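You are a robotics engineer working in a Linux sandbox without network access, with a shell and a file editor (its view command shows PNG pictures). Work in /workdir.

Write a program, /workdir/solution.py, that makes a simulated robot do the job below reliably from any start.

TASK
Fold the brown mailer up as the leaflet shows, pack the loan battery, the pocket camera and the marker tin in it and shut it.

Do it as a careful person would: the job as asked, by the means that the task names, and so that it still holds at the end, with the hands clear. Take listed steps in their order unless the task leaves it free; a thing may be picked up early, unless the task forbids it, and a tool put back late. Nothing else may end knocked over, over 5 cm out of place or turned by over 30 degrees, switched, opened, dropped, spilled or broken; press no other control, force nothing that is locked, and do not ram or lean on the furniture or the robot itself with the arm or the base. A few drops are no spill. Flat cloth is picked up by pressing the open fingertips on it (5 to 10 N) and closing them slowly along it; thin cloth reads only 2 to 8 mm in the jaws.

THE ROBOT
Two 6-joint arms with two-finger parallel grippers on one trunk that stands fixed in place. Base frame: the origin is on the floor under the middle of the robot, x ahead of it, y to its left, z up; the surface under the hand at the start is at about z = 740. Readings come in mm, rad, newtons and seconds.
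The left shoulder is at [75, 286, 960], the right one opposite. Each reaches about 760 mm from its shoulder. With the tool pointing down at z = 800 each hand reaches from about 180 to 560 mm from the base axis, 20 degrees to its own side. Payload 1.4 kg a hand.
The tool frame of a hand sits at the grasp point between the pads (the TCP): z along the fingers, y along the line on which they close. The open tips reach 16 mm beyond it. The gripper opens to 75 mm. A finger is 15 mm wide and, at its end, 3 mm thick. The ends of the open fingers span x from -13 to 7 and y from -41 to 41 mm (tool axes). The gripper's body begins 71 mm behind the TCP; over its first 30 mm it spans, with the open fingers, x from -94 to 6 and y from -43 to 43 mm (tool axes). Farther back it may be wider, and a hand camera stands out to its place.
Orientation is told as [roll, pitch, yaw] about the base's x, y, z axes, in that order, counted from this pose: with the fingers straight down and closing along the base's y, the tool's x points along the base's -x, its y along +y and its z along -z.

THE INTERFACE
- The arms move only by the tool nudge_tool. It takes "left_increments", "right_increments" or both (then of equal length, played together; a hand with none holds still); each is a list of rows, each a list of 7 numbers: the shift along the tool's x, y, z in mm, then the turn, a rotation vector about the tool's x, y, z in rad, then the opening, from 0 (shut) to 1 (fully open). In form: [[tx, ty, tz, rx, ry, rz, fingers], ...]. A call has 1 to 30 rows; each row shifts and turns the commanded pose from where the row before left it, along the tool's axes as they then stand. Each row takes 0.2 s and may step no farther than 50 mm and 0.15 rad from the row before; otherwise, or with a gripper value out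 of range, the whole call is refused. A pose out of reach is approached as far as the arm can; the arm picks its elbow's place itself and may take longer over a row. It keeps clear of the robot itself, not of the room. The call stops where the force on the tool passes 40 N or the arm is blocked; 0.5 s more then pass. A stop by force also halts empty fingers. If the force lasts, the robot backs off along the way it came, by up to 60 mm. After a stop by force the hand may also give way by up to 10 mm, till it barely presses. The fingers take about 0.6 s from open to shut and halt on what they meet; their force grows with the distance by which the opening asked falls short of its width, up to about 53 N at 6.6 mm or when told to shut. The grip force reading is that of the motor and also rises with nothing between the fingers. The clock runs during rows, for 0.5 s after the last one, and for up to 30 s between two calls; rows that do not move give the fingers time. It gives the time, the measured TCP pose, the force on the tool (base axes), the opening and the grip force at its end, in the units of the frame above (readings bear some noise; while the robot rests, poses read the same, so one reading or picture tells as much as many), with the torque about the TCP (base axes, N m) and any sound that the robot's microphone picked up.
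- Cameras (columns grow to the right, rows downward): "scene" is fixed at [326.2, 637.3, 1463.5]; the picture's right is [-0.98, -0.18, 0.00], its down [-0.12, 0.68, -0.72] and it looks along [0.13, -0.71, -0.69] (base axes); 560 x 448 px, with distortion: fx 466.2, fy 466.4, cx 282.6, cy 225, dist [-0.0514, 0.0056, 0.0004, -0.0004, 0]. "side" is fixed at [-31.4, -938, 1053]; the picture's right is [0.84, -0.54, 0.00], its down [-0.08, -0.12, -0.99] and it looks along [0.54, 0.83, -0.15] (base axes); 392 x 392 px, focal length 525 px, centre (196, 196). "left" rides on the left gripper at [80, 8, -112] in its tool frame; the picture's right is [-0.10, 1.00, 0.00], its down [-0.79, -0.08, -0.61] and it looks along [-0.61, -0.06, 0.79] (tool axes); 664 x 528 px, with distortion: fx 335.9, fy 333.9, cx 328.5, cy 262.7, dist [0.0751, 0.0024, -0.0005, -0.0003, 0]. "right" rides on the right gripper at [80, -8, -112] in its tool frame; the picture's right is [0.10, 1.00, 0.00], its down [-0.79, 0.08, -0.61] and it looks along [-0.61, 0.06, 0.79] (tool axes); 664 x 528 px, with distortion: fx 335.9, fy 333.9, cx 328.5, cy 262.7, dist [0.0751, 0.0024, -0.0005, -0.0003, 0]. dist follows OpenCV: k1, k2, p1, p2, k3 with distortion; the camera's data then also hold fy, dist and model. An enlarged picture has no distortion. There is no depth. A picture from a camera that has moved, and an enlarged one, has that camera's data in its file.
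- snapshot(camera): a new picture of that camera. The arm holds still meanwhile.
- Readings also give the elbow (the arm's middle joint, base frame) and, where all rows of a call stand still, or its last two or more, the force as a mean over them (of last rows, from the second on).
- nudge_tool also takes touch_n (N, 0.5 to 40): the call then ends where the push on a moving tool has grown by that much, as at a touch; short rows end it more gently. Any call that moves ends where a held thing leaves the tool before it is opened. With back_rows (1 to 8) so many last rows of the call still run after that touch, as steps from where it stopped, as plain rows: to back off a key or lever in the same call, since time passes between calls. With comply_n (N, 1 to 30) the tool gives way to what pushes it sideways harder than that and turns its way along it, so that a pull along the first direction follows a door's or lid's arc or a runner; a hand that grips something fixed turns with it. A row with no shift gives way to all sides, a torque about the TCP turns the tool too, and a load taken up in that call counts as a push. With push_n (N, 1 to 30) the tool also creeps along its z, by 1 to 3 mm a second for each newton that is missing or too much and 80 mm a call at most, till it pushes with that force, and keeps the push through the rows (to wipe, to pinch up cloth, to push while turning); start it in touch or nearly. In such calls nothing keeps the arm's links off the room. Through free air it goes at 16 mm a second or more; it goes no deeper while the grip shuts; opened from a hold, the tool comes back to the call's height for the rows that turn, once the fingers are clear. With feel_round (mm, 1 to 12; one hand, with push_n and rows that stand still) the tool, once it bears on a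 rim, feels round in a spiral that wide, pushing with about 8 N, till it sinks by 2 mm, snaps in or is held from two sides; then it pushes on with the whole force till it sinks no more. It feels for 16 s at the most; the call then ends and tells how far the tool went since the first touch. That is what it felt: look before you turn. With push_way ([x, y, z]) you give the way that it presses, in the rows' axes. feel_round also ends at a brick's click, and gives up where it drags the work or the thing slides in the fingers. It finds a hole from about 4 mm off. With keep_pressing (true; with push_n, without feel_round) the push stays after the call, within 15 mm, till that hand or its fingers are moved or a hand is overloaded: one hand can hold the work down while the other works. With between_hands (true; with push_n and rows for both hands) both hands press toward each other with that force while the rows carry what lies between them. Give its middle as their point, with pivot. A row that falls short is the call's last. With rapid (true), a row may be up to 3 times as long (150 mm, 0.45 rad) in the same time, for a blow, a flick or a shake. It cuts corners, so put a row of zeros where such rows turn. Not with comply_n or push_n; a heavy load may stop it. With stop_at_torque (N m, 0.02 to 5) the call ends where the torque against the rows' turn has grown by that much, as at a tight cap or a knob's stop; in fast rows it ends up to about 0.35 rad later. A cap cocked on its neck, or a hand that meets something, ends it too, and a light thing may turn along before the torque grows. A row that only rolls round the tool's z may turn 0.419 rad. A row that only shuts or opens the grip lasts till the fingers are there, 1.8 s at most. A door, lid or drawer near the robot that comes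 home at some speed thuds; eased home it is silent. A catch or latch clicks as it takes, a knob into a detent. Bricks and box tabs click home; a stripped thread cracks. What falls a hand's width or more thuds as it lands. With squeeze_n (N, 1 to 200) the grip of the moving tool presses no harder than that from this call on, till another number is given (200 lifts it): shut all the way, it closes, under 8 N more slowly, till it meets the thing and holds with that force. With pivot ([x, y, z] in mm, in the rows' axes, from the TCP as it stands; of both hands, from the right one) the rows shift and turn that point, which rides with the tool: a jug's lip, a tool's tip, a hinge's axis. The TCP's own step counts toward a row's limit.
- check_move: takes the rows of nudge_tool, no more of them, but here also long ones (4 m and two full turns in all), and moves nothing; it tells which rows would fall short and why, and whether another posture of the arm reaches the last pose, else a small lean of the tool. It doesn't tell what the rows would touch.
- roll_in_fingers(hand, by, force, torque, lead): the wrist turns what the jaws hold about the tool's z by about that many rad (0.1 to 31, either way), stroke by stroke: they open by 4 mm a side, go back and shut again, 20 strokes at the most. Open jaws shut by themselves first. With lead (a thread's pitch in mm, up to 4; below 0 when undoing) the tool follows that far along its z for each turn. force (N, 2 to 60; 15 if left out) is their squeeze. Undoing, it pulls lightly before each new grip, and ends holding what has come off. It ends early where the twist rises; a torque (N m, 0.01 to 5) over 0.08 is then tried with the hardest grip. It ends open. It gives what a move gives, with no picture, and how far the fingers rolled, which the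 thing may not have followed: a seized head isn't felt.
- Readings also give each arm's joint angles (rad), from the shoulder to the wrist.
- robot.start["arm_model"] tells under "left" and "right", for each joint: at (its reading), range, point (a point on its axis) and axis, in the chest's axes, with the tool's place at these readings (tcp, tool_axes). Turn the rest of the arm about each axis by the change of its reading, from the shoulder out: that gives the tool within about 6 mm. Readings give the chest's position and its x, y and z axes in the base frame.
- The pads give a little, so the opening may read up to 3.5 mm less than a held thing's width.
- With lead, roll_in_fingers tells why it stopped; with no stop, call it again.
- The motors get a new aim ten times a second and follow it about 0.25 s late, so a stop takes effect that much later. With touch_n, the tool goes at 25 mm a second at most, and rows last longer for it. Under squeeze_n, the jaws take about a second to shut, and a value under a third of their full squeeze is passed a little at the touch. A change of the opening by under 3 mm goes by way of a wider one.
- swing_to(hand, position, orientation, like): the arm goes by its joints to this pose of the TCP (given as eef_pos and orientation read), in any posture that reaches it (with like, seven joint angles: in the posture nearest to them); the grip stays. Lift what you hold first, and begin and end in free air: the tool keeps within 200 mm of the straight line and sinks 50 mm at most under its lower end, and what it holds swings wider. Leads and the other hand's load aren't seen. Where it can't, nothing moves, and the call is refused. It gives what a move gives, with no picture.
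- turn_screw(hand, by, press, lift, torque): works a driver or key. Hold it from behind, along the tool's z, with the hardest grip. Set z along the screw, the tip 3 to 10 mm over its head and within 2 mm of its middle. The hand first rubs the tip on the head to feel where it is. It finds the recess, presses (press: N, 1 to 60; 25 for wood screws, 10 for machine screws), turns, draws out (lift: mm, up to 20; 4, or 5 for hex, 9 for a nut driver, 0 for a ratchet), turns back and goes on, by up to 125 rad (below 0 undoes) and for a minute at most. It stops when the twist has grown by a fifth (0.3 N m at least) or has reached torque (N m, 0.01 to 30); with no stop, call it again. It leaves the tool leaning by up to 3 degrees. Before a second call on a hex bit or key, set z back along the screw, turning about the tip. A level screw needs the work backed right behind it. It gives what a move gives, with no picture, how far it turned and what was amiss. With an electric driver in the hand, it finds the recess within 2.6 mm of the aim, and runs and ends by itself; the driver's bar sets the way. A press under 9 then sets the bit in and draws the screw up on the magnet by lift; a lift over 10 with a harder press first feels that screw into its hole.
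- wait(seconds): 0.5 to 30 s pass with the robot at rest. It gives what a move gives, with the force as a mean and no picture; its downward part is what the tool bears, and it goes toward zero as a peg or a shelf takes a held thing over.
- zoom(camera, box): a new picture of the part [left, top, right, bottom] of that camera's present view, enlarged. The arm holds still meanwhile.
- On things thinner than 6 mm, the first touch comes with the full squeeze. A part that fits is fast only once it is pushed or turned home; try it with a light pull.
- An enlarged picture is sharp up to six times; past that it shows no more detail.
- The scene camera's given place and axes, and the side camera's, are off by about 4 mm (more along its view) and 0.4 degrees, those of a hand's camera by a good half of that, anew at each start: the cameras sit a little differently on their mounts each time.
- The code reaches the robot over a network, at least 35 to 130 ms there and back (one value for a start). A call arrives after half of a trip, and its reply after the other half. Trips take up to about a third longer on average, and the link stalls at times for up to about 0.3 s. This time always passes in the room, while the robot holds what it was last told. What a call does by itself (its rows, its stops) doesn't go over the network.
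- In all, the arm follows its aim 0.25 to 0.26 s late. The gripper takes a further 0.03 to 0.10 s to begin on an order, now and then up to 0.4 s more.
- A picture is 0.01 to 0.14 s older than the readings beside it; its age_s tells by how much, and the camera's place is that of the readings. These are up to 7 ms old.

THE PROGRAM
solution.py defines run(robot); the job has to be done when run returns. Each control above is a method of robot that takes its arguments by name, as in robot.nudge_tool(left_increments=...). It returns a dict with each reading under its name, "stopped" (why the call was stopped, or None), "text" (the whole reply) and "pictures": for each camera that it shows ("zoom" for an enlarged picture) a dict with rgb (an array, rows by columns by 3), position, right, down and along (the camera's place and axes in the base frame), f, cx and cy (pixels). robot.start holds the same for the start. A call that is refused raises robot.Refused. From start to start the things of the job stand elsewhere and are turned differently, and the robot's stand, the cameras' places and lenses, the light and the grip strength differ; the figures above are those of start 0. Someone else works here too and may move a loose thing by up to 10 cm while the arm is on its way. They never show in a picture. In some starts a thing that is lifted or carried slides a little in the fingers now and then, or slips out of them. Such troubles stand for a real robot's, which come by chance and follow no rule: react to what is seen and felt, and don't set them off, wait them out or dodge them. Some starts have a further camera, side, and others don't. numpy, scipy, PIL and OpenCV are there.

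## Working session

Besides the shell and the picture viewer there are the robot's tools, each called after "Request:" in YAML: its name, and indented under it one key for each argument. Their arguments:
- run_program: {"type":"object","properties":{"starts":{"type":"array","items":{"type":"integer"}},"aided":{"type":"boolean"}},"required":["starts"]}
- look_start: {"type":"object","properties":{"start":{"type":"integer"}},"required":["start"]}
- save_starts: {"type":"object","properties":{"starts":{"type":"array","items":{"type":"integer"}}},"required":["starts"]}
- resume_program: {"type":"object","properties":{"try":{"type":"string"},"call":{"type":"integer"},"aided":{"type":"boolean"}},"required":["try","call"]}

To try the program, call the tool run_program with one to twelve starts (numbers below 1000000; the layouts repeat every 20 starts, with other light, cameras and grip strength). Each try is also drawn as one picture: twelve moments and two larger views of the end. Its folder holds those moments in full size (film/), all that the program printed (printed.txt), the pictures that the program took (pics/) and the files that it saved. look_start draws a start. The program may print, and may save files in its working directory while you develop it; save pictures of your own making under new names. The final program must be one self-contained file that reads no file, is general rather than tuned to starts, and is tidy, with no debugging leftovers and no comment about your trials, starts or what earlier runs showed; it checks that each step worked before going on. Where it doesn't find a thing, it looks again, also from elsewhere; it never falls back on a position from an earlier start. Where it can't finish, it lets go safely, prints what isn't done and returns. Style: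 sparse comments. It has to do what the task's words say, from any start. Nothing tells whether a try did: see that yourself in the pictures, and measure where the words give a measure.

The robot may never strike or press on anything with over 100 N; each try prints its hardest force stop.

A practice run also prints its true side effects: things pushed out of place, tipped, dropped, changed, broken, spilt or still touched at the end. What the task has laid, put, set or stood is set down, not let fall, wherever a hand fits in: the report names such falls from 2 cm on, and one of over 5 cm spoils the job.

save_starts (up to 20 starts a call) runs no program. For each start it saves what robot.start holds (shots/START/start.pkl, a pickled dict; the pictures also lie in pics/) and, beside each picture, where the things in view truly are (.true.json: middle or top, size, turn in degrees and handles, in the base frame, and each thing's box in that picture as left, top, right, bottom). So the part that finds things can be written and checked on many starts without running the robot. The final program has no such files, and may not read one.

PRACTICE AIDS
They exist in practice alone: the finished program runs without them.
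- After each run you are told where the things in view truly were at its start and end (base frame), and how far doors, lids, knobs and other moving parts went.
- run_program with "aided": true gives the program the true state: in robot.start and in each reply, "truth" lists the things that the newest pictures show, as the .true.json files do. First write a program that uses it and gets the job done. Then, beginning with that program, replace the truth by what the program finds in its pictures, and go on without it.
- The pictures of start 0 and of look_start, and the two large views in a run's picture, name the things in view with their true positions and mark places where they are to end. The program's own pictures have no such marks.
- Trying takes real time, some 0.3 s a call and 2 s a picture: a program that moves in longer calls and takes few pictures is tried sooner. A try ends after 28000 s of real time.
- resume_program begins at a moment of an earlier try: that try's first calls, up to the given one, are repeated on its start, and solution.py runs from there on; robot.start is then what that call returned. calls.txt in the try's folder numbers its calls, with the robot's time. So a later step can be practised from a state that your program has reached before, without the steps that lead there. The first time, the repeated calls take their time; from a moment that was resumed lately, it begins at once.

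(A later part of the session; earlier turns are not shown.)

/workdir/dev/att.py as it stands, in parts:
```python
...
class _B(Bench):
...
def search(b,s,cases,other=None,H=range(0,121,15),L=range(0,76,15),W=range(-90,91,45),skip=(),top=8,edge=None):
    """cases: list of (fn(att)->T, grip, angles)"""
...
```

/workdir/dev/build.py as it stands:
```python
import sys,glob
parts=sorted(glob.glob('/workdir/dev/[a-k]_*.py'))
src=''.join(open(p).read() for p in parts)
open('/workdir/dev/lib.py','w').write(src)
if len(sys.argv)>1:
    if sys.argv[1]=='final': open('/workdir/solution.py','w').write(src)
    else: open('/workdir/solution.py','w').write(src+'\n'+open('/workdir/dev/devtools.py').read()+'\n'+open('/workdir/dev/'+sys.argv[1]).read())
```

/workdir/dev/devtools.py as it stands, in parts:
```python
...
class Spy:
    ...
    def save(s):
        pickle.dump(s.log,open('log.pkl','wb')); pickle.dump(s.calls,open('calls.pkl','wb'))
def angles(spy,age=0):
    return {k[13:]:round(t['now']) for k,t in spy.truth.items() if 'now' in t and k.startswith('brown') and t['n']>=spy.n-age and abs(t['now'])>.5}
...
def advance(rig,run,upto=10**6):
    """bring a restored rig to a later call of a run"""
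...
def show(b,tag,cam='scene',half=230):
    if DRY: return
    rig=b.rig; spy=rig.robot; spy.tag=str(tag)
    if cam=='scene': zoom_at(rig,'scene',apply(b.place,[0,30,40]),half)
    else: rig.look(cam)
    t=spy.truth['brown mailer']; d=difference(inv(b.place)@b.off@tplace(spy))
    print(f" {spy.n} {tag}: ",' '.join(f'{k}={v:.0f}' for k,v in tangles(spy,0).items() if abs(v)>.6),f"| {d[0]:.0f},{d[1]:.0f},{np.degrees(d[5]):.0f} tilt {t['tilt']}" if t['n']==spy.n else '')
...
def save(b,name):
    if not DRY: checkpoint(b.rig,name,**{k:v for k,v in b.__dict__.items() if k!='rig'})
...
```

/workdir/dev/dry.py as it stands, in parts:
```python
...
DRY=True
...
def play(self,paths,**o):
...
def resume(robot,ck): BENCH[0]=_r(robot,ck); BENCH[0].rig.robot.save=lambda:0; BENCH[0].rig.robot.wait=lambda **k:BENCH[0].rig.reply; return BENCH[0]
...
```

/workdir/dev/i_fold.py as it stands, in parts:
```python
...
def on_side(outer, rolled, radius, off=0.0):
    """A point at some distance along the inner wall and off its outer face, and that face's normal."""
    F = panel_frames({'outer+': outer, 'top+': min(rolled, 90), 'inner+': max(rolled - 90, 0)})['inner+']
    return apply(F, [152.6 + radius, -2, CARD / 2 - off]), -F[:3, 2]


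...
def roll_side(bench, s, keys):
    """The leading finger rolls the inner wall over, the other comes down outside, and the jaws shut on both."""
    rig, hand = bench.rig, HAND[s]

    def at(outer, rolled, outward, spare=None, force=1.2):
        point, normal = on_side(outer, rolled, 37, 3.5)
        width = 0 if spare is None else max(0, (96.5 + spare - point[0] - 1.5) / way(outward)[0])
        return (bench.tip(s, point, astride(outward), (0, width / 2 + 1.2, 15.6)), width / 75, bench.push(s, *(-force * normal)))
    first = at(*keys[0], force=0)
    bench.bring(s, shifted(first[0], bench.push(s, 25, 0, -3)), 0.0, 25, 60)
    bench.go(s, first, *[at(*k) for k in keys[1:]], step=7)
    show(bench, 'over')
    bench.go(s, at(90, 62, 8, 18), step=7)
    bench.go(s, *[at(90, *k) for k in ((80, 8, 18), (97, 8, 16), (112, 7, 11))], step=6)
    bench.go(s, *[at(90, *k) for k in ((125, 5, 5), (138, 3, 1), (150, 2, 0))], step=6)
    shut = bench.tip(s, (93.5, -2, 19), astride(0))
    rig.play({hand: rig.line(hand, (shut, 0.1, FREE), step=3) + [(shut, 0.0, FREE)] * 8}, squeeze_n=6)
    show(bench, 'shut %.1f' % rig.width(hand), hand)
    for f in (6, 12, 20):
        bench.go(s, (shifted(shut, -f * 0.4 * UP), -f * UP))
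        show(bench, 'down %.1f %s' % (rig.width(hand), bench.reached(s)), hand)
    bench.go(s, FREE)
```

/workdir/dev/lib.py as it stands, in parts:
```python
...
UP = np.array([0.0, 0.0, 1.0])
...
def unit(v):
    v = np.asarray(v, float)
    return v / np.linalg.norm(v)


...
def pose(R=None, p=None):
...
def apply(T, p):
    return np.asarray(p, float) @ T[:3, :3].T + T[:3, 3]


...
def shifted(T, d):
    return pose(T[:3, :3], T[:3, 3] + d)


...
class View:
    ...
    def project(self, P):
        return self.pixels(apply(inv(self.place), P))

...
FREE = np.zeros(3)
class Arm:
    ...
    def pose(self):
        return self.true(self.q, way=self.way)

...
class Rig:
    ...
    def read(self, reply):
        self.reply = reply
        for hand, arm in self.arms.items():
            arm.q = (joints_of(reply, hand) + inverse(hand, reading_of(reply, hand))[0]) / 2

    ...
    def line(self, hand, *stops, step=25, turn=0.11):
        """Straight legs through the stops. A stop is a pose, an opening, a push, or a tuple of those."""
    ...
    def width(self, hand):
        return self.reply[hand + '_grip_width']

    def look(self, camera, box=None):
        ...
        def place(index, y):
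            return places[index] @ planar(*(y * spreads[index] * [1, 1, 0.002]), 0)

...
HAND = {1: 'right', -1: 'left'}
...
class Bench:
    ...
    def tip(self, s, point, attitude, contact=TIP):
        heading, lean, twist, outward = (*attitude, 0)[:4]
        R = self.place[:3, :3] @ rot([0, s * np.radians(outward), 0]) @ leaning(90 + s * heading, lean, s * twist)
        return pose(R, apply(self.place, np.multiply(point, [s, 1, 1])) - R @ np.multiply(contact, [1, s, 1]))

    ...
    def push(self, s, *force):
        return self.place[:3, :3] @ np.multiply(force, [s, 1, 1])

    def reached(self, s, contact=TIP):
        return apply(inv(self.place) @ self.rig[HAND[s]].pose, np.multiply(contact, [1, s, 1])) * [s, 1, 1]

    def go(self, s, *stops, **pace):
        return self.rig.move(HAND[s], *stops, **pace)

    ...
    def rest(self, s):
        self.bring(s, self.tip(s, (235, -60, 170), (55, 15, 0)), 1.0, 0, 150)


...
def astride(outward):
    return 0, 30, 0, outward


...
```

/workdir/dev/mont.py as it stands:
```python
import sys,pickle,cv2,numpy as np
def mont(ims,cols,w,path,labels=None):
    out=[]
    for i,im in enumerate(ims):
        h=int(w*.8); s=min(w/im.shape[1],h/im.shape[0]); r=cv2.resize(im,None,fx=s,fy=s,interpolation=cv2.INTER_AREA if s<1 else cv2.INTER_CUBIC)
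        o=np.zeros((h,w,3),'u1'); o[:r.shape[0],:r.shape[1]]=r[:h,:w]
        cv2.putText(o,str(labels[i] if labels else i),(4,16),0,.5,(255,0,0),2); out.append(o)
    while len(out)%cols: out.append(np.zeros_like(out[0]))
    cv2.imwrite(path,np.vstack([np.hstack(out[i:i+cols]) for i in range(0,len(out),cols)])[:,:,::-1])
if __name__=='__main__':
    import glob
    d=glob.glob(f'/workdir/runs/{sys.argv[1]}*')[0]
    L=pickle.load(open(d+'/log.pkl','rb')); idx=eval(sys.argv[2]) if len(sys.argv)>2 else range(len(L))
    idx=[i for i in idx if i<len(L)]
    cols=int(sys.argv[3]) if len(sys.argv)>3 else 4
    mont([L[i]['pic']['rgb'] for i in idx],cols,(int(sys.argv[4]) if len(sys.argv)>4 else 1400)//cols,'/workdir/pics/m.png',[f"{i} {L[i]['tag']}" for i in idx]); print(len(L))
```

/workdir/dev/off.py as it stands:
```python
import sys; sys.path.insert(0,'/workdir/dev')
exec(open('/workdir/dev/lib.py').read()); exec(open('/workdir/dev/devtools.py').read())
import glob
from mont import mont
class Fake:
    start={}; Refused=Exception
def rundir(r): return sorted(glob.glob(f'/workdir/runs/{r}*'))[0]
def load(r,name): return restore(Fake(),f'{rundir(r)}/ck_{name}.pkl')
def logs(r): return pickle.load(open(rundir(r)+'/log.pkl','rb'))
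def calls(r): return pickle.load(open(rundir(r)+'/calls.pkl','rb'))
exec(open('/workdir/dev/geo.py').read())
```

Request:
resume_program:
  try: "032_start7"
  call: 181
  aided: true

```text
start 7: the program ran to its end; ended at 420 s after 21 calls; force stops 0; side effects: kit box is still touched; picture: runs/034_start7/film.png
truly, at the start (base frame, mm): brown mailer middle [395.0, -2.0, 741.0], turned -111.0 degrees; loan battery middle [515.0, 233.0, 753.0], turned 94.0 degrees; brown mailer inside top [398.0, -3.0, 742.0], turned -111.0 degrees; pocket camera middle [550.0, -244.0, 754.0], turned 24.0 degrees; marker tin middle [474.0, -214.0, 752.0], turned -76.0 degrees; marker block middle [359.0, -495.0, 752.0], turned 82.0 degrees; brown mailer front wall middle [323.0, 26.0, 741.0], turned to 0.0 degrees (shut 90.0, open 0.0); brown mailer left front ear middle [366.0, 133.0, 741.0], turned to -0.0 degrees (shut 90.0, open 0.0); marker block middle [359.0, -595.0, 752.0], turned 6.0 degrees; brown mailer right front ear middle [283.0, -82.0, 741.0], turned to -0.0 degrees (shut 90.0, open 0.0); marker block middle [414.0, -395.0, 752.0], turned 96.0 degrees; brown mailer left outer wall middle [439.0, 112.0, 741.0], turned to -0.0 degrees (shut 90.0, open 0.0); brown mailer left wall top middle [449.0, 138.0, 741.0], turned to -0.0 degrees (shut 90.0, open 0.0); brown mailer left inner wall middle [459.0, 164.0, 741.0], turned to 0.0 degrees (shut 90.0, open 0.0); marker block middle [359.0, -695.0, 752.0], turned -6.0 degrees; brown mailer right outer wall middle [350.0, -115.0, 741.0], turned to -0.0 degrees (shut 90.0, open 0.0)
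truly, at the end (base frame, mm): brown mailer middle [378.0, 21.0, 741.0], turned -91.0 degrees; loan battery middle [515.0, 233.0, 753.0], turned 94.0 degrees; brown mailer inside top [382.0, 21.0, 742.0], turned -91.0 degrees; pocket camera middle [270.0, -287.0, 754.0], turned 81.0 degrees; marker tin middle [271.0, -206.0, 752.0], turned -16.0 degrees; brown mailer right front ear middle [343.0, -73.0, 768.0], turned to 87.3 degrees (shut 90.0, open 0.0); brown mailer right back ear middle [409.0, -77.0, 768.0], turned to 79.6 degrees (shut 90.0, open 0.0); brown mailer front wall middle [323.0, 22.0, 766.0], turned to 81.1 degrees (shut 90.0, open 0.0); brown mailer right outer wall middle [375.0, -101.0, 741.0], turned to 0.1 degrees (shut 90.0, open 0.0); brown mailer back wall middle [433.0, 19.0, 767.0], turned to 81.3 degrees (shut 90.0, open 0.0); brown mailer right wall top middle [375.0, -130.0, 741.0], turned to 1.2 degrees (shut 90.0, open 0.0); brown mailer right lid wing middle [433.0, -86.0, 844.0], turned to 19.1 degrees (shut 90.0, open 0.0); brown mailer lid middle [441.0, 19.0, 842.0], turned to 4.0 degrees (shut 90.0, open 0.0); brown mailer right inner wall middle [374.0, -157.0, 742.0], turned to 0.3 degrees (shut 90.0, open 0.0); brown mailer left front ear middle [347.0, 117.0, 768.0], turned to 84.4 degrees (shut 90.0, open 0.0); brown mailer left back ear middle [413.0, 116.0, 768.0], turned to 84.1 degrees (shut 90.0, open 0.0)
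truly, parts that move: brown mailer front wall turns from 90 (shut) to 0 (open) degrees: 0 at the start, 0 to 81.1 on the way, 81.1 at the end; brown mailer left front ear turns from 90 (shut) to 0 (open) degrees: -0 at the start, -0 to 92.6 on the way, 84.4 at the end; brown mailer right front ear turns from 90 (shut) to 0 (open) degrees: -0 at the start, -0 to 87.3 on the way, 87.3 at the end; brown mailer left outer wall turns from 90 (shut) to 0 (open) degrees: -0 at the start, -0 to 90.6 on the way, 51 at the end; brown mailer left wall top turns from 90 (shut) to 0 (open) degrees: -0 at the start, -0 to 70.9 on the way, 36.2 at the end; brown mailer left inner wall turns from 90 (shut) to 0 (open) degrees: 0 at the start, 0 to 119.6 on the way, 69.5 at the end; brown mailer right outer wall turns from 90 (shut) to 0 (open) degrees: -0 at the start, -0 to 0.1 on the way, 0.1 at the end; brown mailer right back ear turns from 90 (shut) to 0 (open) degrees: 79.6 at the start, 79.6 to 79.6 on the way, 79.6 at the end
 184 over:  front=78 back=80 front ear+=87 back ear+=80 front ear-=93 back ear-=91 outer-=91 top-=47 inner-=12 | 0,0,0 tilt 0
 189 shut 6.4:  front=80 back=81 front ear+=87 back ear+=80 top+=1 front ear-=90 back ear-=90 outer-=90 top-=64 inner-=115 | 0,0,0 tilt 0
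 191 down 6.4 [91.6 -2.2 21.2]:  front=80 back=81 front ear+=87 back ear+=80 top+=1 front ear-=90 back ear-=90 outer-=90 top-=64 inner-=116 | 0,0,0 tilt 0
 193 down 6.3 [92.8 -4.1 12.6]:  front=81 back=81 front ear+=87 back ear+=80 top+=1 front ear-=90 back ear-=90 outer-=90 top-=62 inner-=118 | 0,0,0 tilt 0
 195 down 6.3 [94.5 -8.7  2.5]:  front=81 back=81 front ear+=87 back ear+=80 top+=1 front ear-=90 back ear-=90 outer-=90 top-=60 inner-=119 | -1,-0,0 tilt 0
 198 open:  front=81 back=81 front ear+=87 back ear+=80 top+=1 front ear-=89 back ear-=90 outer-=90 top-=56 inner-=117 | -1,-0,0 tilt 0
 201 done:  front=81 back=81 lid=4 front ear+=87 back ear+=80 top+=1 wing+=19 front ear-=84 back ear-=84 | -1,-0,0 tilt 0
 202 done:  front=81 back=81 lid=4 front ear+=87 back ear+=80 top+=1 wing+=19 front ear-=84 back ear-=84 | -1,-0,0 tilt 0
CK left 202 t 419.8
```

```bash
cd /workdir/dev; cat > x8.py <<'EOF'
def zoomh(b,hand,P,half):
    rig=b.rig; v=rig.look(hand); X=apply(b.place,P); u,w=v.project(X); r=half/((X-v.place[:3,3])@v.place[:3,2])*v.focal[0]
    rig.look(hand,[u-1.25*r,w-r,u+1.25*r,w+r])
def run(robot):
    b=resume(robot,'032:raised'); rig=b.rig; spy=rig.robot
    try:
        if not DRY: advance(rig,'034',189)
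        b.go(1,FREE,b.tip(1,(50,-3,80),(60,35,5)),b.tip(1,(150,-20,110),(70,10,0)))
        T=b.tip(1,(10,-45,95),(95,25,0))@pose(p=[-20,0,0])
        b.go(1,1.0,T); 
        if not DRY: zoomh(b,'right',(-91,0,5),30); zoomh(b,'right',(-93,0,30),60)
        b.go(1,0.0,b.tip(1,(40,-45,100),(80,60,-90)),b.tip(1,(-92,-40,66),(80,68,-90)))
        for f in(0,4,9):
            b.go(1,(b.tip(1,(-95,-40,57),(80,68,-90)),-f*UP)); show(b,'press %d %s %.1f'%(f,b.reached(1),rig.width('left')),'left')
        b.go(1,FREE,b.tip(1,(-92,-40,66),(80,68,-90)),b.tip(1,(40,-45,100),(80,60,-90))); show(b,'off','left')
        b.go(-1,.4); show(b,'open','left')
    finally: spy.save()
EOF
python3 - <<'EOF'
s=open('/workdir/dev/x8.py').read()
s=s.replace("if not DRY: advance(rig,'034',189)","advance(rig,'034',189); b.angles.update({'outer-':90,'top-':65,'inner-':115})")
open('/workdir/dev/x8.py','w').write(s)
EOF
python3 build.py x8.py; python3 dry.py x8.py 8
```

```text
advanced to 189
1  10 arms=-0(j5/finger@8)
2  26 arms=-3(finger/tip@25) r:wing+=5(body@16)
3  1 r:front=3(body@0) arms=-2(finger/finger@0)
4  1 r:front=3(body@0) arms=-2(finger/finger@0)
5  2 r:front=3(body@1) arms=-2(finger/finger@1)
6  10 r:front=3(body@0) arms=-2(finger/tip@4)
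7  2 l:inner-=5(finger@0)
8 calls 17.8 s
```

```bash
cd /workdir/dev; cat > s1.py <<'EOF'
exec(open('att.py').read())
b=_B()
A={'back':85,'front':85,'wing+':18,'outer-':90,'top-':80,'inner-':100}
for k in('front ear+','front ear-','back ear+','back ear-'): A[k]=88
for v in (-2,8):
  oth=(b.tip(-1,(93.5,v,19),(0,30,0,0)),.08)
  search(b,1,[(lambda att:b.tip(1,(-93,-42,58),att),0,A)],oth,H=range(30,121,15),L=(35,45,55,65,75),skip=('top-','inner-','outer-','front','front ear-'),top=5)
EOF
python3 s1.py
```

```text
(30, 65, -90) 0 r:shelf=0(cam) arms=0(tip/finger) r:reach=26() tips [[-93, -42, 58]]
(60, 75, 45) 0 r:front=-0(cam) r:table=-0(cam) r:front ear+=-0(cam) tips [[-93, -42, 58]]
(30, 55, -90) -1 arms=-1(finger/body) r:shelf=8(cam) r:reach=19() tips [[-93, -42, 58]]
(60, 65, 45) -1 arms=-1(finger/stick) r:front=0(cam) r:front ear+=6(cam) tips [[-93, -42, 58]]
(75, 65, 90) -1 arms=-1(finger/finger) r:shelf=21(j4) r:lid=26(cam) tips [[-93, -42, 58]]
(30, 55, -90) 3 arms=3(finger/body) r:shelf=8(cam) r:reach=19() tips [[-93, -42, 58]]
(30, 65, -90) 0 r:shelf=0(cam) arms=6(finger/cam) r:reach=26() tips [[-93, -42, 58]]
(45, 65, -90) 0 r:shelf=0(cam) arms=1(finger/body) tips [[-93, -42, 58]]
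(75, 75, 45) 0 r:table=-0(cam) r:front=-0(cam) r:base=0(cam) tips [[-93, -42, 58]]
(90, 75, 45) -1 arms=-1(finger/body) r:table=-0(cam) r:base=0(cam) tips [[-93, -42, 58]]
```

```bash
cd /workdir/dev; cat >> devtools.py <<'EOF'
def zoomh(b,hand,P,half):
    if DRY: return
    rig=b.rig; v=rig.look(hand); X=apply(b.place,P); u,w=v.project(X); r=half/((X-v.place[:3,3])@v.place[:3,2])*v.focal[0]
    rig.look(hand,[u-1.25*r,w-r,u+1.25*r,w+r])
def eye(b,s,spot,attitude,distance,aim=(-.36,0,1)):
    R=b.tip(s,(0,0,0),attitude)[:3,:3]
    return pose(R,apply(b.place,spot)-distance*R@unit(aim)-R@b.rig[HAND[s]].mount[:3,3])
EOF
cat > x8.py <<'EOF'
def run(robot):
    b=resume(robot,'032:raised'); rig=b.rig; spy=rig.robot
    try:
        advance(rig,'034',189); b.angles.update({'outer-':90,'top-':65,'inner-':115})
        b.go(1,FREE,b.tip(1,(50,-3,80),(60,35,5)),b.tip(1,(150,-20,110),(70,10,0)))
        b.go(1,eye(b,1,(-91,0,5),(85,35,0),300,(-.2,0,1)))
        zoomh(b,'right',(-91,0,5),30); zoomh(b,'right',(-93,0,30),60)
        zoomh(b,'right',(91,0,2),20)
        zoomh(b,'left',(-93,-48,45),20)
    finally: spy.save()
EOF
python3 build.py x8.py; python3 dry.py x8.py 12
```

```text
advanced to 189
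0  13 r:front=9(finger@0) r:front ear+=10(finger@0)
1  7 arms=-2(j5/finger@6)
2 calls 5.2 s
```

Request:
resume_program:
  try: "034_start7"
  call: 189
  aided: true

```text
start 7: the program crashed; ended at 415 s after 8 calls; force stops 0; side effects: kit box left side is still touched; kit box left inner is still touched; picture: runs/035_start7/film.png
truly, at the start (base frame, mm): brown mailer middle [395.0, -2.0, 741.0], turned -111.0 degrees; loan battery middle [515.0, 233.0, 753.0], turned 94.0 degrees; brown mailer inside top [398.0, -3.0, 742.0], turned -111.0 degrees; pocket camera middle [550.0, -244.0, 754.0], turned 24.0 degrees; marker tin middle [474.0, -214.0, 752.0], turned -76.0 degrees; marker block middle [359.0, -495.0, 752.0], turned 82.0 degrees; brown mailer front wall middle [323.0, 26.0, 741.0], turned to 0.0 degrees (shut 90.0, open 0.0); brown mailer left front ear middle [366.0, 133.0, 741.0], turned to -0.0 degrees (shut 90.0, open 0.0); marker block middle [359.0, -595.0, 752.0], turned 6.0 degrees; brown mailer right front ear middle [283.0, -82.0, 741.0], turned to -0.0 degrees (shut 90.0, open 0.0); marker block middle [414.0, -395.0, 752.0], turned 96.0 degrees; brown mailer left outer wall middle [439.0, 112.0, 741.0], turned to -0.0 degrees (shut 90.0, open 0.0); brown mailer left wall top middle [449.0, 138.0, 741.0], turned to -0.0 degrees (shut 90.0, open 0.0); brown mailer left inner wall middle [459.0, 164.0, 741.0], turned to 0.0 degrees (shut 90.0, open 0.0); marker block middle [359.0, -695.0, 752.0], turned -6.0 degrees; brown mailer right outer wall middle [350.0, -115.0, 741.0], turned to -0.0 degrees (shut 90.0, open 0.0)
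truly, at the end (base frame, mm): brown mailer middle [379.0, 20.0, 741.0], turned -91.0 degrees; loan battery middle [515.0, 233.0, 753.0], turned 94.0 degrees; brown mailer inside top [383.0, 20.0, 742.0], turned -91.0 degrees; pocket camera middle [270.0, -287.0, 754.0], turned 81.0 degrees; marker tin middle [271.0, -206.0, 752.0], turned -16.0 degrees; brown mailer left inner wall middle [381.0, 112.0, 770.0], turned to 115.8 degrees (shut 90.0, open 0.0); brown mailer left outer wall middle [381.0, 116.0, 767.0], turned to 90.1 degrees (shut 90.0, open 0.0); brown mailer left wall top middle [381.0, 114.0, 794.0], turned to 64.2 degrees (shut 90.0, open 0.0); brown mailer left front ear middle [348.0, 115.0, 769.0], turned to 90.0 degrees (shut 90.0, open 0.0); brown mailer left back ear middle [414.0, 113.0, 768.0], turned to 90.0 degrees (shut 90.0, open 0.0); brown mailer tuck flap middle [448.0, 19.0, 915.0], turned to -0.0 degrees (shut 90.0, open 0.0); brown mailer left lid wing middle [445.0, 125.0, 844.0], turned to 0.0 degrees (shut 90.0, open 0.0); brown mailer lid middle [442.0, 19.0, 842.0], turned to 4.1 degrees (shut 90.0, open 0.0); brown mailer front wall middle [324.0, 22.0, 766.0], turned to 81.0 degrees (shut 90.0, open 0.0); brown mailer back wall middle [434.0, 19.0, 767.0], turned to 81.2 degrees (shut 90.0, open 0.0); brown mailer right lid wing middle [433.0, -86.0, 844.0], turned to 19.1 degrees (shut 90.0, open 0.0)
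truly, parts that move: brown mailer front wall turns from 90 (shut) to 0 (open) degrees: 0 at the start, 0 to 81 on the way, 81 at the end; brown mailer left front ear turns from 90 (shut) to 0 (open) degrees: -0 at the start, -0 to 92.6 on the way, 90 at the end; brown mailer right front ear turns from 90 (shut) to 0 (open) degrees: -0 at the start, -0 to 87.3 on the way, 87.3 at the end; brown mailer left outer wall turns from 90 (shut) to 0 (open) degrees: -0 at the start, -0 to 90.6 on the way, 90.1 at the end; brown mailer left wall top turns from 90 (shut) to 0 (open) degrees: -0 at the start, -0 to 70.9 on the way, 64.2 at the end; brown mailer left inner wall turns from 90 (shut) to 0 (open) degrees: 0 at the start, 0 to 115.8 on the way, 115.8 at the end; brown mailer right outer wall turns from 90 (shut) to 0 (open) degrees: -0 at the start, -0 to 0.1 on the way, 0.1 at the end; brown mailer right back ear turns from 90 (shut) to 0 (open) degrees: 79.6 at the start, 79.6 to 79.6 on the way, 79.6 at the end
advanced to 189
Traceback (most recent call last):
  File "solution.py", line 1097, in run
    zoomh(b,'right',(91,0,2),20)
    ~~~~~^^^^^^^^^^^^^^^^^^^^^^^
  File "solution.py", line 1085, in zoomh
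    rig.look(hand,[u-1.25*r,w-r,u+1.25*r,w+r])
    ~~~~~~~~^^^^^^^^^^^^^^^^^^^^^^^^^^^^^^^^^^
  File "solution.py", line 536, in look
    picture = self.robot.zoom(camera=camera, box=[float(x) for x in box])['pictures']['zoom']
              ~~~~~~~~~~~~~~~^^^^^^^^^^^^^^^^^^^^^^^^^^^^^^^^^^^^^^^^^^^^
  File "solution.py", line 982, in f
    r=getattr(s.r,k)(**a); s.n+=1; s.note(r)
Refused: -321.84611227644416 is not a number from 0 to 528
```

```bash
cd /workdir/dev; python3 mont.py 035 "[0,1,3,5,6,7]" 3 1650
```

```text
5
```

View /workdir/pics/m.png

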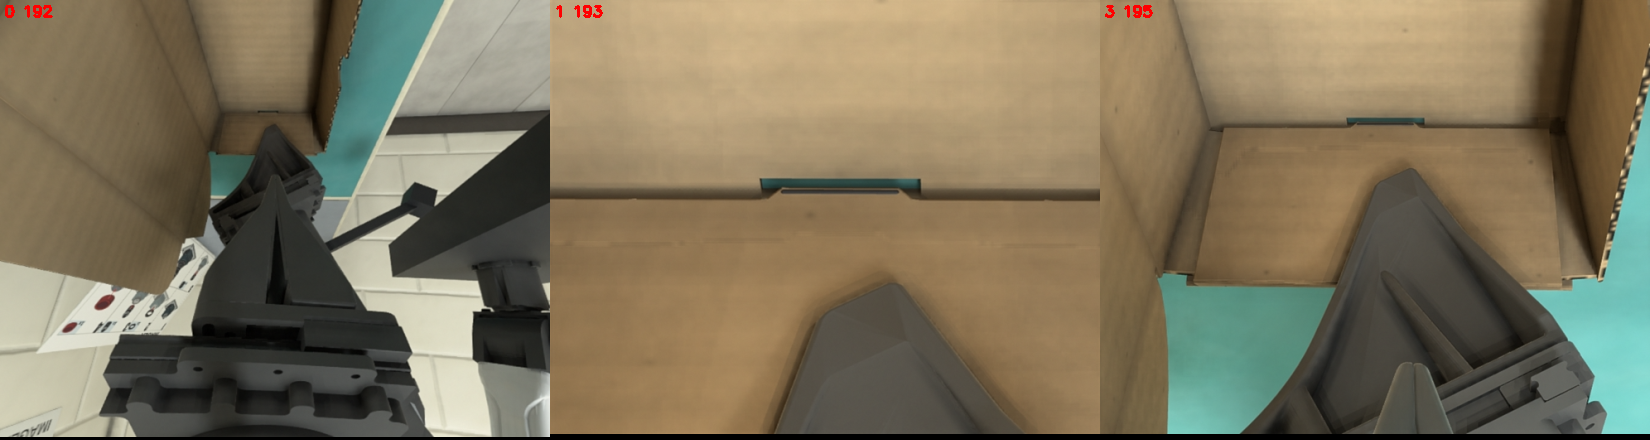

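```bash
cd /workdir/dev; python3 - <<'EOF'
s=open('devtools.py').read()
s=s.replace("    rig.look(hand,[u-1.25*r,w-r,u+1.25*r,w+r])","    u=np.clip(u,1.25*r,663-1.25*r); w=np.clip(w,r,527-r); return rig.look(hand,[u-1.25*r,w-r,u+1.25*r,w+r])")
open('devtools.py','w').write(s)
EOF
cat > x8.py <<'EOF'
def run(robot):
    b=resume(robot,'032:raised'); rig=b.rig; spy=rig.robot
    try:
        advance(rig,'034',189); b.angles.update({'outer-':90,'top-':65,'inner-':115})
        b.go(1,FREE,b.tip(1,(50,-3,80),(60,35,5)),b.tip(1,(150,-20,130),(70,10,0)))
        b.go(1,1.0,eye(b,1,(150,0,1),(90,-8,0),215,(-.45,0,1)))
        zoomh(b,'right',(91,0,1),18); zoomh(b,'right',(204,0,1),18)
        b.go(1,0.0,eye(b,1,(-91,0,5),(85,35,0),330,(-.2,0,1)))
        def at(z): return b.tip(-1,(93.5,-2,z),astride(0))
        for w in (7.6,6.8):
            rig.play({'left':rig.line('left',(12/75,FREE),at(42),step=8)},squeeze_n=200); show(b,'up %.1f'%rig.width('left'),'left')
            b.go(-1,w/75)
            b.go(-1,(at(28),-2*UP),step=3); show(b,'mid %.1f %s'%(rig.width('left'),b.reached(-1)),'left')
            b.go(-1,(at(10),-2*UP),step=3); show(b,'low %.1f %s'%(rig.width('left'),b.reached(-1)),'left')
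            zoomh(b,'right',(-91,0,5),22)
    finally: spy.save()
EOF
python3 build.py x8.py; python3 dry.py x8.py 12
```

```text
advanced to 189
0  13 r:front=9(finger@0) r:front ear+=10(finger@0)
1  8 r:tuck=5(finger@4) r:lid=6(finger@6) r:wing+=1(finger@7)
2  10 r:tuck=10(j5@0) r:wing+=11(finger@0)
3  4 l:inner-=3(finger@0) arms=6(j5/finger@3)
4  1 arms=6(j5/finger@0)
5  5 arms=6(j5/finger@0) l:top-=1(finger@4)
6  7 arms=11(j5/finger@0) l:front ear-=-1(finger@4) l:top-=1(finger@4) l:inner-=1(finger@6)
7  5 l:front ear-=1(finger@0) l:top-=3(finger@2) l:inner-=3(finger@0) arms=6(j5/finger@4)
8  1 arms=6(j5/finger@0)
9  5 arms=6(j5/finger@0) l:top-=0(finger@4)
10  7 arms=11(j5/finger@0) l:front ear-=-1(finger@2) l:top-=0(finger@4) l:inner-=0(finger@6)
11 calls 19.8 s
```

Request:
resume_program:
  try: "034_start7"
  call: 189
  aided: true

```text
start 7: the program ran to its end; ended at 434 s after 25 calls; force stops 0; side effects: kit box left side is still touched; kit box left inner is still touched; picture: runs/036_start7/film.png
truly, at the start (base frame, mm): brown mailer middle [395.0, -2.0, 741.0], turned -111.0 degrees; loan battery middle [515.0, 233.0, 753.0], turned 94.0 degrees; brown mailer inside top [398.0, -3.0, 742.0], turned -111.0 degrees; pocket camera middle [550.0, -244.0, 754.0], turned 24.0 degrees; marker tin middle [474.0, -214.0, 752.0], turned -76.0 degrees; marker block middle [359.0, -495.0, 752.0], turned 82.0 degrees; brown mailer front wall middle [323.0, 26.0, 741.0], turned to 0.0 degrees (shut 90.0, open 0.0); brown mailer left front ear middle [366.0, 133.0, 741.0], turned to -0.0 degrees (shut 90.0, open 0.0); marker block middle [359.0, -595.0, 752.0], turned 6.0 degrees; brown mailer right front ear middle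 [283.0, -82.0, 741.0], turned to -0.0 degrees (shut 90.0, open 0.0); marker block middle [414.0, -395.0, 752.0], turned 96.0 degrees; brown mailer left outer wall middle [439.0, 112.0, 741.0], turned to -0.0 degrees (shut 90.0, open 0.0); brown mailer left wall top middle [449.0, 138.0, 741.0], turned to -0.0 degrees (shut 90.0, open 0.0); brown mailer left inner wall middle [459.0, 164.0, 741.0], turned to 0.0 degrees (shut 90.0, open 0.0); marker block middle [359.0, -695.0, 752.0], turned -6.0 degrees; brown mailer right outer wall middle [350.0, -115.0, 741.0], turned to -0.0 degrees (shut 90.0, open 0.0)
truly, at the end (base frame, mm): brown mailer middle [377.0, 23.0, 741.0], turned -91.0 degrees; loan battery middle [515.0, 233.0, 753.0], turned 94.0 degrees; brown mailer inside top [381.0, 23.0, 742.0], turned -91.0 degrees; pocket camera middle [270.0, -287.0, 754.0], turned 81.0 degrees; marker tin middle [271.0, -206.0, 752.0], turned -16.0 degrees; brown mailer left outer wall middle [379.0, 119.0, 767.0], turned to 90.2 degrees (shut 90.0, open 0.0); brown mailer left inner wall middle [379.0, 115.0, 770.0], turned to 119.5 degrees (shut 90.0, open 0.0); brown mailer left front ear middle [346.0, 118.0, 768.0], turned to 89.7 degrees (shut 90.0, open 0.0); brown mailer left wall top middle [379.0, 117.0, 794.0], turned to 60.3 degrees (shut 90.0, open 0.0); brown mailer left back ear middle [411.0, 116.0, 768.0], turned to 89.7 degrees (shut 90.0, open 0.0); brown mailer tuck flap middle [447.0, 22.0, 915.0], turned to -0.0 degrees (shut 90.0, open 0.0); brown mailer front wall middle [322.0, 25.0, 766.0], turned to 81.4 degrees (shut 90.0, open 0.0); brown mailer left lid wing middle [443.0, 129.0, 844.0], turned to 0.0 degrees (shut 90.0, open 0.0); brown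 mailer back wall middle [432.0, 22.0, 767.0], turned to 81.5 degrees (shut 90.0, open 0.0); brown mailer lid middle [440.0, 22.0, 842.0], turned to 3.0 degrees (shut 90.0, open 0.0); brown mailer right lid wing middle [432.0, -83.0, 844.0], turned to 19.1 degrees (shut 90.0, open 0.0)
truly, parts that move: brown mailer front wall turns from 90 (shut) to 0 (open) degrees: 0 at the start, 0 to 81.5 on the way, 81.4 at the end; brown mailer left front ear turns from 90 (shut) to 0 (open) degrees: -0 at the start, -0 to 90.1 on the way, 89.7 at the end; brown mailer right front ear turns from 90 (shut) to 0 (open) degrees: -0 at the start, -0 to 87.3 on the way, 87.3 at the end; brown mailer left outer wall turns from 90 (shut) to 0 (open) degrees: -0 at the start, -0 to 90.2 on the way, 90.2 at the end; brown mailer left wall top turns from 90 (shut) to 0 (open) degrees: -0 at the start, -0 to 64.2 on the way, 60.3 at the end; brown mailer left inner wall turns from 90 (shut) to 0 (open) degrees: 0 at the start, 0 to 119.5 on the way, 119.5 at the end; brown mailer right outer wall turns from 90 (shut) to 0 (open) degrees: -0 at the start, -0 to 0.1 on the way, 0.1 at the end; brown mailer left back ear turns from 90 (shut) to 0 (open) degrees: 89.9 at the start, 89.4 to 90 on the way, 89.7 at the end
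advanced to 189
 198 up 12.4:  front=81 back=81 lid=4 wing+=19 front ear-=89 back ear-=89 outer-=90 top-=59 inner-=111 | -4,-3,0 tilt 13
 201 mid 6.4 [97.2 -8.7 22.8]:  front=81 back=81 lid=4 wing+=19 front ear-=90 back ear-=90 outer-=90 top-=61 inner-=119 | -5,-7,-1 tilt 1
 203 low 6.5 [97.  -6.   8.2]:  front=82 back=82 lid=4 wing+=19 front ear-=90 back ear-=90 outer-=90 top-=60 inner-=119 | -4,-4,0 tilt 0
 207 up 11.6:  front=81 back=81 lid=3 wing+=19 front ear-=89 back ear-=89 outer-=90 top-=59 inner-=114 | -5,-3,0 tilt 18
 210 mid 6.2 [96.4 -9.  24.9]:  front=81 back=81 lid=3 wing+=19 front ear-=90 back ear-=90 outer-=90 top-=60 inner-=120 | -5,-7,0 tilt 15
 212 low 6.2 [95.4 -7.8  8.7]:  front=81 back=82 lid=3 wing+=19 front ear-=90 back ear-=90 outer-=90 top-=60 inner-=120 | -3,-1,0 tilt 0
```

```bash
cd /workdir/dev; python3 mont.py 036 "[1,3,8,13]" 2 1200
```

```text
14
```

View /workdir/pics/m.png

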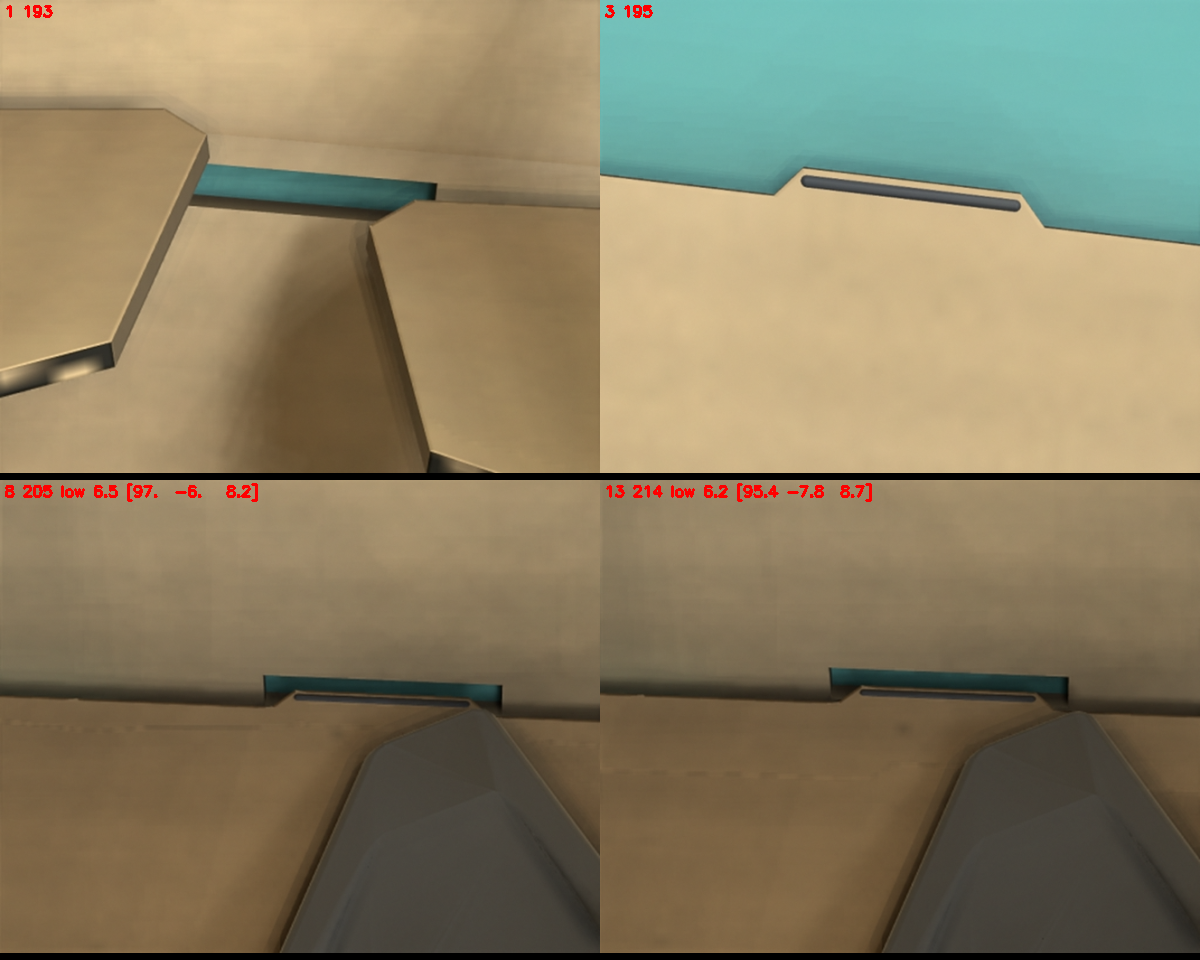

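```bash
cd /workdir/dev; cat > s1.py <<'EOF'
exec(open('att.py').read())
b=_B()
A={'back':83,'front':83,'wing+':18,'outer-':90,'top-':80,'inner-':100}
for k in('front ear+','front ear-','back ear+','back ear-'): A[k]=88
for v,z in ((-2,30),(-2,19)):
  oth=(b.tip(-1,(93.5,v,z),(0,30,0,0)),.08)
  for p in((-86,-22,10),(-86,0,9),(-86,22,10)):
    print(v,z,p)
    search(b,1,[(lambda att:b.tip(1,p,att),0,A)],oth,H=range(60,106,10),L=(45,52,59,66),W=range(-90,91,30),skip=('top-','inner-','outer-','base','front ear-','back ear-'),top=3)
EOF
python3 s1.py
```

```text
-2 30 (-86, -22, 10)
(70, 52, -60) 5 r:lid=5(body) arms=6(tip/tip) r:front=9(body) tips [[-86, -22, 10]]
(70, 59, -60) 4 r:front=4(body) r:lid=7(body) arms=7(tip/tip) tips [[-86, -22, 10]]
(70, 45, -90) 0 r:front=0(body) arms=3(body/finger) r:lid=7(body) tips [[-86, -22, 10]]
-2 30 (-86, 0, 9)
(60, 59, -60) 3 r:lid=3(body) r:table=6(cam) arms=8(tip/tip) tips [[-86, 0, 9]]
(60, 52, -60) 1 arms=1(body/finger) r:lid=1(body) r:back=15(finger) tips [[-86, 0, 9]]
(60, 66, -90) 0 r:front=0(body) r:base=3(body) r:table=5(body) tips [[-86, 0, 9]]
-2 30 (-86, 22, 10)
(100, 59, 60) 0 r:lid=-0(stick) r:tuck=-0(j5) arms=3(body/body) tips [[-86, 22, 10]]
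(60, 59, -90) 0 r:back=-0(finger) r:lid=-0(body) arms=8(cam/cam) tips [[-86, 22, 10]]
(90, 59, 60) -1 r:lid=-1(stick) arms=0(body/body) r:back=2(stick) tips [[-86, 22, 10]]
-2 19 (-86, -22, 10)
(70, 59, -60) 3 arms=3(tip/tip) r:front=4(body) r:lid=7(body) tips [[-86, -22, 10]]
(70, 52, -60) 1 arms=1(body/body) r:lid=5(body) r:front=9(body) tips [[-86, -22, 10]]
(100, 59, 60) 0 r:front=-0(finger) r:back=-0(stick) r:lid=0(stick) tips [[-86, -22, 10]]
-2 19 (-86, 0, 9)
(60, 59, -60) 1 arms=1(tip/tip) r:lid=3(body) r:table=6(cam) tips [[-86, 0, 9]]
(60, 52, -60) 0 arms=0(body/finger) r:lid=1(body) r:back=15(finger) tips [[-86, 0, 9]]
(70, 59, -60) -1 r:lid=-1(finger) arms=2(tip/tip) r:back=4(body) tips [[-86, 0, 9]]
-2 19 (-86, 22, 10)
(100, 59, 60) 0 r:lid=-0(stick) r:tuck=-0(j5) arms=2(finger/body) tips [[-86, 22, 10]]
(60, 59, -90) 0 r:back=-0(finger) r:lid=-0(body) arms=7(cam/cam) tips [[-86, 22, 10]]
(60, 45, -60) -1 r:lid=-1(finger) r:tuck=-1(j5) r:back=0(finger) tips [[-86, 22, 10]]
```

```bash
cd /workdir/dev; cat > x8.py <<'EOF'
def run(robot):
    b=resume(robot,'032:raised'); rig=b.rig; spy=rig.robot
    try:
        advance(rig,'034',189); b.angles.update({'outer-':90,'top-':65,'inner-':115})
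        A=(70,56,-60)
        b.go(1,FREE,b.tip(1,(55,-8,75),(60,35,5)),b.tip(1,(60,-20,85),A),b.tip(1,(-60,-21,22),A))
        b.go(1,(b.tip(1,(-87,-23,11),A),b.push(1,-2.5,0,0)),step=8); show(b,'propped %s'%b.reached(1),'left')
        b.go(-1,.2); b.go(-1,b.tip(-1,(95,0,70),astride(12)),step=10); show(b,'off','left')
        b.go(-1,0.0,b.tip(-1,(94,0,66),astride(25)))
        for f in (0,3,7,14):
            b.go(-1,(b.tip(-1,(94,0,58),astride(25)),b.push(-1,-.3*f,0,-f)),step=4); show(b,'press %d %s'%(f,b.reached(-1)),'left')
        b.go(1,(b.tip(1,(-60,-21,22),A),FREE)); show(b,'unpropped','left')
        b.go(-1,FREE,b.tip(-1,(100,0,90),astride(25))); show(b,'free','left')
    finally: spy.save()
EOF
python3 build.py x8.py; python3 dry.py x8.py 6
```

```text
advanced to 189
0  23 r:wing+=2(body@18)
1  4 arms=5(body/body@3)
2  1 l:inner-=5(finger@0) arms=-0(tip/tip@0)
3  5 arms=2(tip/tip@0)
11 calls 17.0 s
```

Request:
resume_program:
  try: "034_start7"
  call: 189
  aided: true

```text
start 7: the program ran to its end; ended at 428 s after 19 calls; force stops 0; side effects: kit box right front ear is still touched; picture: runs/037_start7/film.png
truly, at the start (base frame, mm): brown mailer middle [395.0, -2.0, 741.0], turned -111.0 degrees; loan battery middle [515.0, 233.0, 753.0], turned 94.0 degrees; brown mailer inside top [398.0, -3.0, 742.0], turned -111.0 degrees; pocket camera middle [550.0, -244.0, 754.0], turned 24.0 degrees; marker tin middle [474.0, -214.0, 752.0], turned -76.0 degrees; marker block middle [359.0, -495.0, 752.0], turned 82.0 degrees; brown mailer front wall middle [323.0, 26.0, 741.0], turned to 0.0 degrees (shut 90.0, open 0.0); brown mailer left front ear middle [366.0, 133.0, 741.0], turned to -0.0 degrees (shut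 90.0, open 0.0); marker block middle [359.0, -595.0, 752.0], turned 6.0 degrees; brown mailer right front ear middle [283.0, -82.0, 741.0], turned to -0.0 degrees (shut 90.0, open 0.0); marker block middle [414.0, -395.0, 752.0], turned 96.0 degrees; brown mailer left outer wall middle [439.0, 112.0, 741.0], turned to -0.0 degrees (shut 90.0, open 0.0); brown mailer left wall top middle [449.0, 138.0, 741.0], turned to -0.0 degrees (shut 90.0, open 0.0); brown mailer left inner wall middle [459.0, 164.0, 741.0], turned to 0.0 degrees (shut 90.0, open 0.0); marker block middle [359.0, -695.0, 752.0], turned -6.0 degrees; brown mailer right outer wall middle [350.0, -115.0, 741.0], turned to -0.0 degrees (shut 90.0, open 0.0)
truly, at the end (base frame, mm): brown mailer middle [375.0, 77.0, 741.0], turned -97.0 degrees; loan battery middle [515.0, 233.0, 753.0], turned 94.0 degrees; brown mailer inside top [379.0, 76.0, 742.0], turned -97.0 degrees; pocket camera middle [270.0, -287.0, 754.0], turned 81.0 degrees; marker tin middle [271.0, -206.0, 752.0], turned -16.0 degrees; brown mailer front wall middle [320.0, 84.0, 766.0], turned to 78.8 degrees (shut 90.0, open 0.0); brown mailer left inner wall middle [388.0, 182.0, 797.0], turned to 68.5 degrees (shut 90.0, open 0.0); brown mailer back wall middle [431.0, 70.0, 767.0], turned to 78.8 degrees (shut 90.0, open 0.0); brown mailer right front ear middle [328.0, -17.0, 769.0], turned to 74.5 degrees (shut 90.0, open 0.0); brown mailer left front ear middle [353.0, 176.0, 769.0], turned to 84.4 degrees (shut 90.0, open 0.0); brown mailer lid middle [444.0, 68.0, 841.0], turned to 2.2 degrees (shut 90.0, open 0.0); brown mailer left lid wing middle [457.0, 174.0, 843.0], turned to 0.0 degrees (shut 90.0, open 0.0);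 brown mailer left back ear middle [421.0, 167.0, 769.0], turned to 84.1 degrees (shut 90.0, open 0.0); brown mailer left wall top middle [391.0, 204.0, 784.0], turned to 36.2 degrees (shut 90.0, open 0.0); brown mailer right back ear middle [397.0, -24.0, 769.0], turned to 79.2 degrees (shut 90.0, open 0.0); brown mailer left outer wall middle [389.0, 188.0, 761.0], turned to 51.0 degrees (shut 90.0, open 0.0)
truly, parts that move: brown mailer front wall turns from 90 (shut) to 0 (open) degrees: 0 at the start, 0 to 81.1 on the way, 78.8 at the end; brown mailer left front ear turns from 90 (shut) to 0 (open) degrees: -0 at the start, -0 to 90.1 on the way, 84.4 at the end; brown mailer right front ear turns from 90 (shut) to 0 (open) degrees: -0 at the start, -0 to 87.3 on the way, 74.5 at the end; brown mailer left outer wall turns from 90 (shut) to 0 (open) degrees: -0 at the start, -0 to 90.1 on the way, 51 at the end; brown mailer left wall top turns from 90 (shut) to 0 (open) degrees: -0 at the start, -0 to 64.2 on the way, 36.2 at the end; brown mailer left inner wall turns from 90 (shut) to 0 (open) degrees: 0 at the start, 0 to 115.9 on the way, 68.5 at the end; brown mailer right outer wall turns from 90 (shut) to 0 (open) degrees: -0 at the start, -0 to 0.5 on the way, 0.4 at the end; brown mailer left back ear turns from 90 (shut) to 0 (open) degrees: 89.9 at the start, 84.1 to 90 on the way, 84.1 at the end
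advanced to 189
 192 propped [-94.1 -23.4  21.4]:  front=81 back=81 lid=2 front ear+=87 back ear+=80 front ear-=90 back ear-=90 outer-=90 top-=64 inner-=116 | -10,8,2 tilt 0
 195 off:  front=81 back=81 lid=2 front ear+=87 front ear-=89 back ear-=89 outer-=88 top-=49 inner-=95 | -24,-6,-10 tilt 0
 198 press 0 [94.5  0.1 59.9]:  front=81 back=81 lid=2 front ear+=87 front ear-=89 back ear-=89 outer-=88 top-=49 inner-=95 | -25,-6,-10 tilt 0
 200 press 3 [ 98.5 -10.6  50.6]:  front=81 back=81 lid=2 front ear+=87 back ear+=79 front ear-=89 back ear-=89 outer-=88 top-=49 inner-=95 | -25,-6,-10 tilt 0
 202 press 7 [101.5 -26.9  38.6]:  front=81 back=81 lid=2 front ear+=87 back ear+=79 front ear-=89 back ear-=89 outer-=88 top-=49 inner-=95 | -25,-6,-10 tilt 0
 204 press 14 [108.5 -52.7  22.2]:  front=79 back=79 lid=2 front ear+=87 back ear+=79 front ear-=89 back ear-=89 outer-=88 top-=47 inner-=89 | -55,-14,-1 tilt 0
 206 unpropped:  front=79 back=79 lid=2 front ear+=80 back ear+=79 front ear-=89 back ear-=89 outer-=88 top-=47 inner-=89 | -55,-14,-1 tilt 0
 208 free:  front=79 back=79 lid=2 front ear+=74 back ear+=79 front ear-=84 back ear-=84 outer-=51 top-=36 inner-=68 | -57,-4,-6 tilt 0
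```

```bash
cd /workdir/dev; python3 - <<'EOF'
s=open('i_fold.py').read()
s=s.replace("""        point, normal = on_side(outer, rolled, 37, 3.5)""","""        point, normal = on_side(outer, rolled, 37 if spare is None else np.interp(rolled, (62, 97), (37, 20)), 3.5)""")
a=s.index("    bench.go(s, *[at(90, *k) for k in ((125, 5, 5)")
s=s[:a]+"""    show(bench, 'astride', hand)
    bench.go(s, *[at(90, *k, 2.2) for k in ((125, 5, 5), (138, 3, 1), (150, 2, 0))], step=6)
    show(bench, 'down', hand)
    shut = bench.tip(s, (93.5, -2, 33), astride(0))
    rig.play({hand: rig.line(hand, (shut, 0.1, -4 * UP), step=3) + [(shut, 0.0, -4 * UP)] * 8}, squeeze_n=12)
    show(bench, 'shut %.1f %s' % (rig.width(hand), bench.reached(s)), hand)
    for f in (15, 22, 28):
        bench.go(s, (shifted(shut, -f * 0.4 * UP), -f * UP))
        show(bench, 'down %.1f %s' % (rig.width(hand), bench.reached(s)), hand)
    bench.go(s, FREE)
"""
open('i_fold.py','w').write(s)
EOF
cat > x8.py <<'EOF'
def run(robot):
    b=resume(robot,'032:raised'); rig=b.rig; spy=rig.robot
    try:
        roll_side(b,-1,((35,15,55),(50,25,48),(65,32,42),(80,40,35),(90,50,25),(90,60,10)))
        b.go(-1,.25); show(b,'open','left'); b.go(-1,shifted(rig['left'].target,60*UP)); b.rest(-1); show(b,'done','left'); save(b,'left')
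    finally: spy.save()
EOF
python3 build.py x8.py
```

```text
(no output)
```

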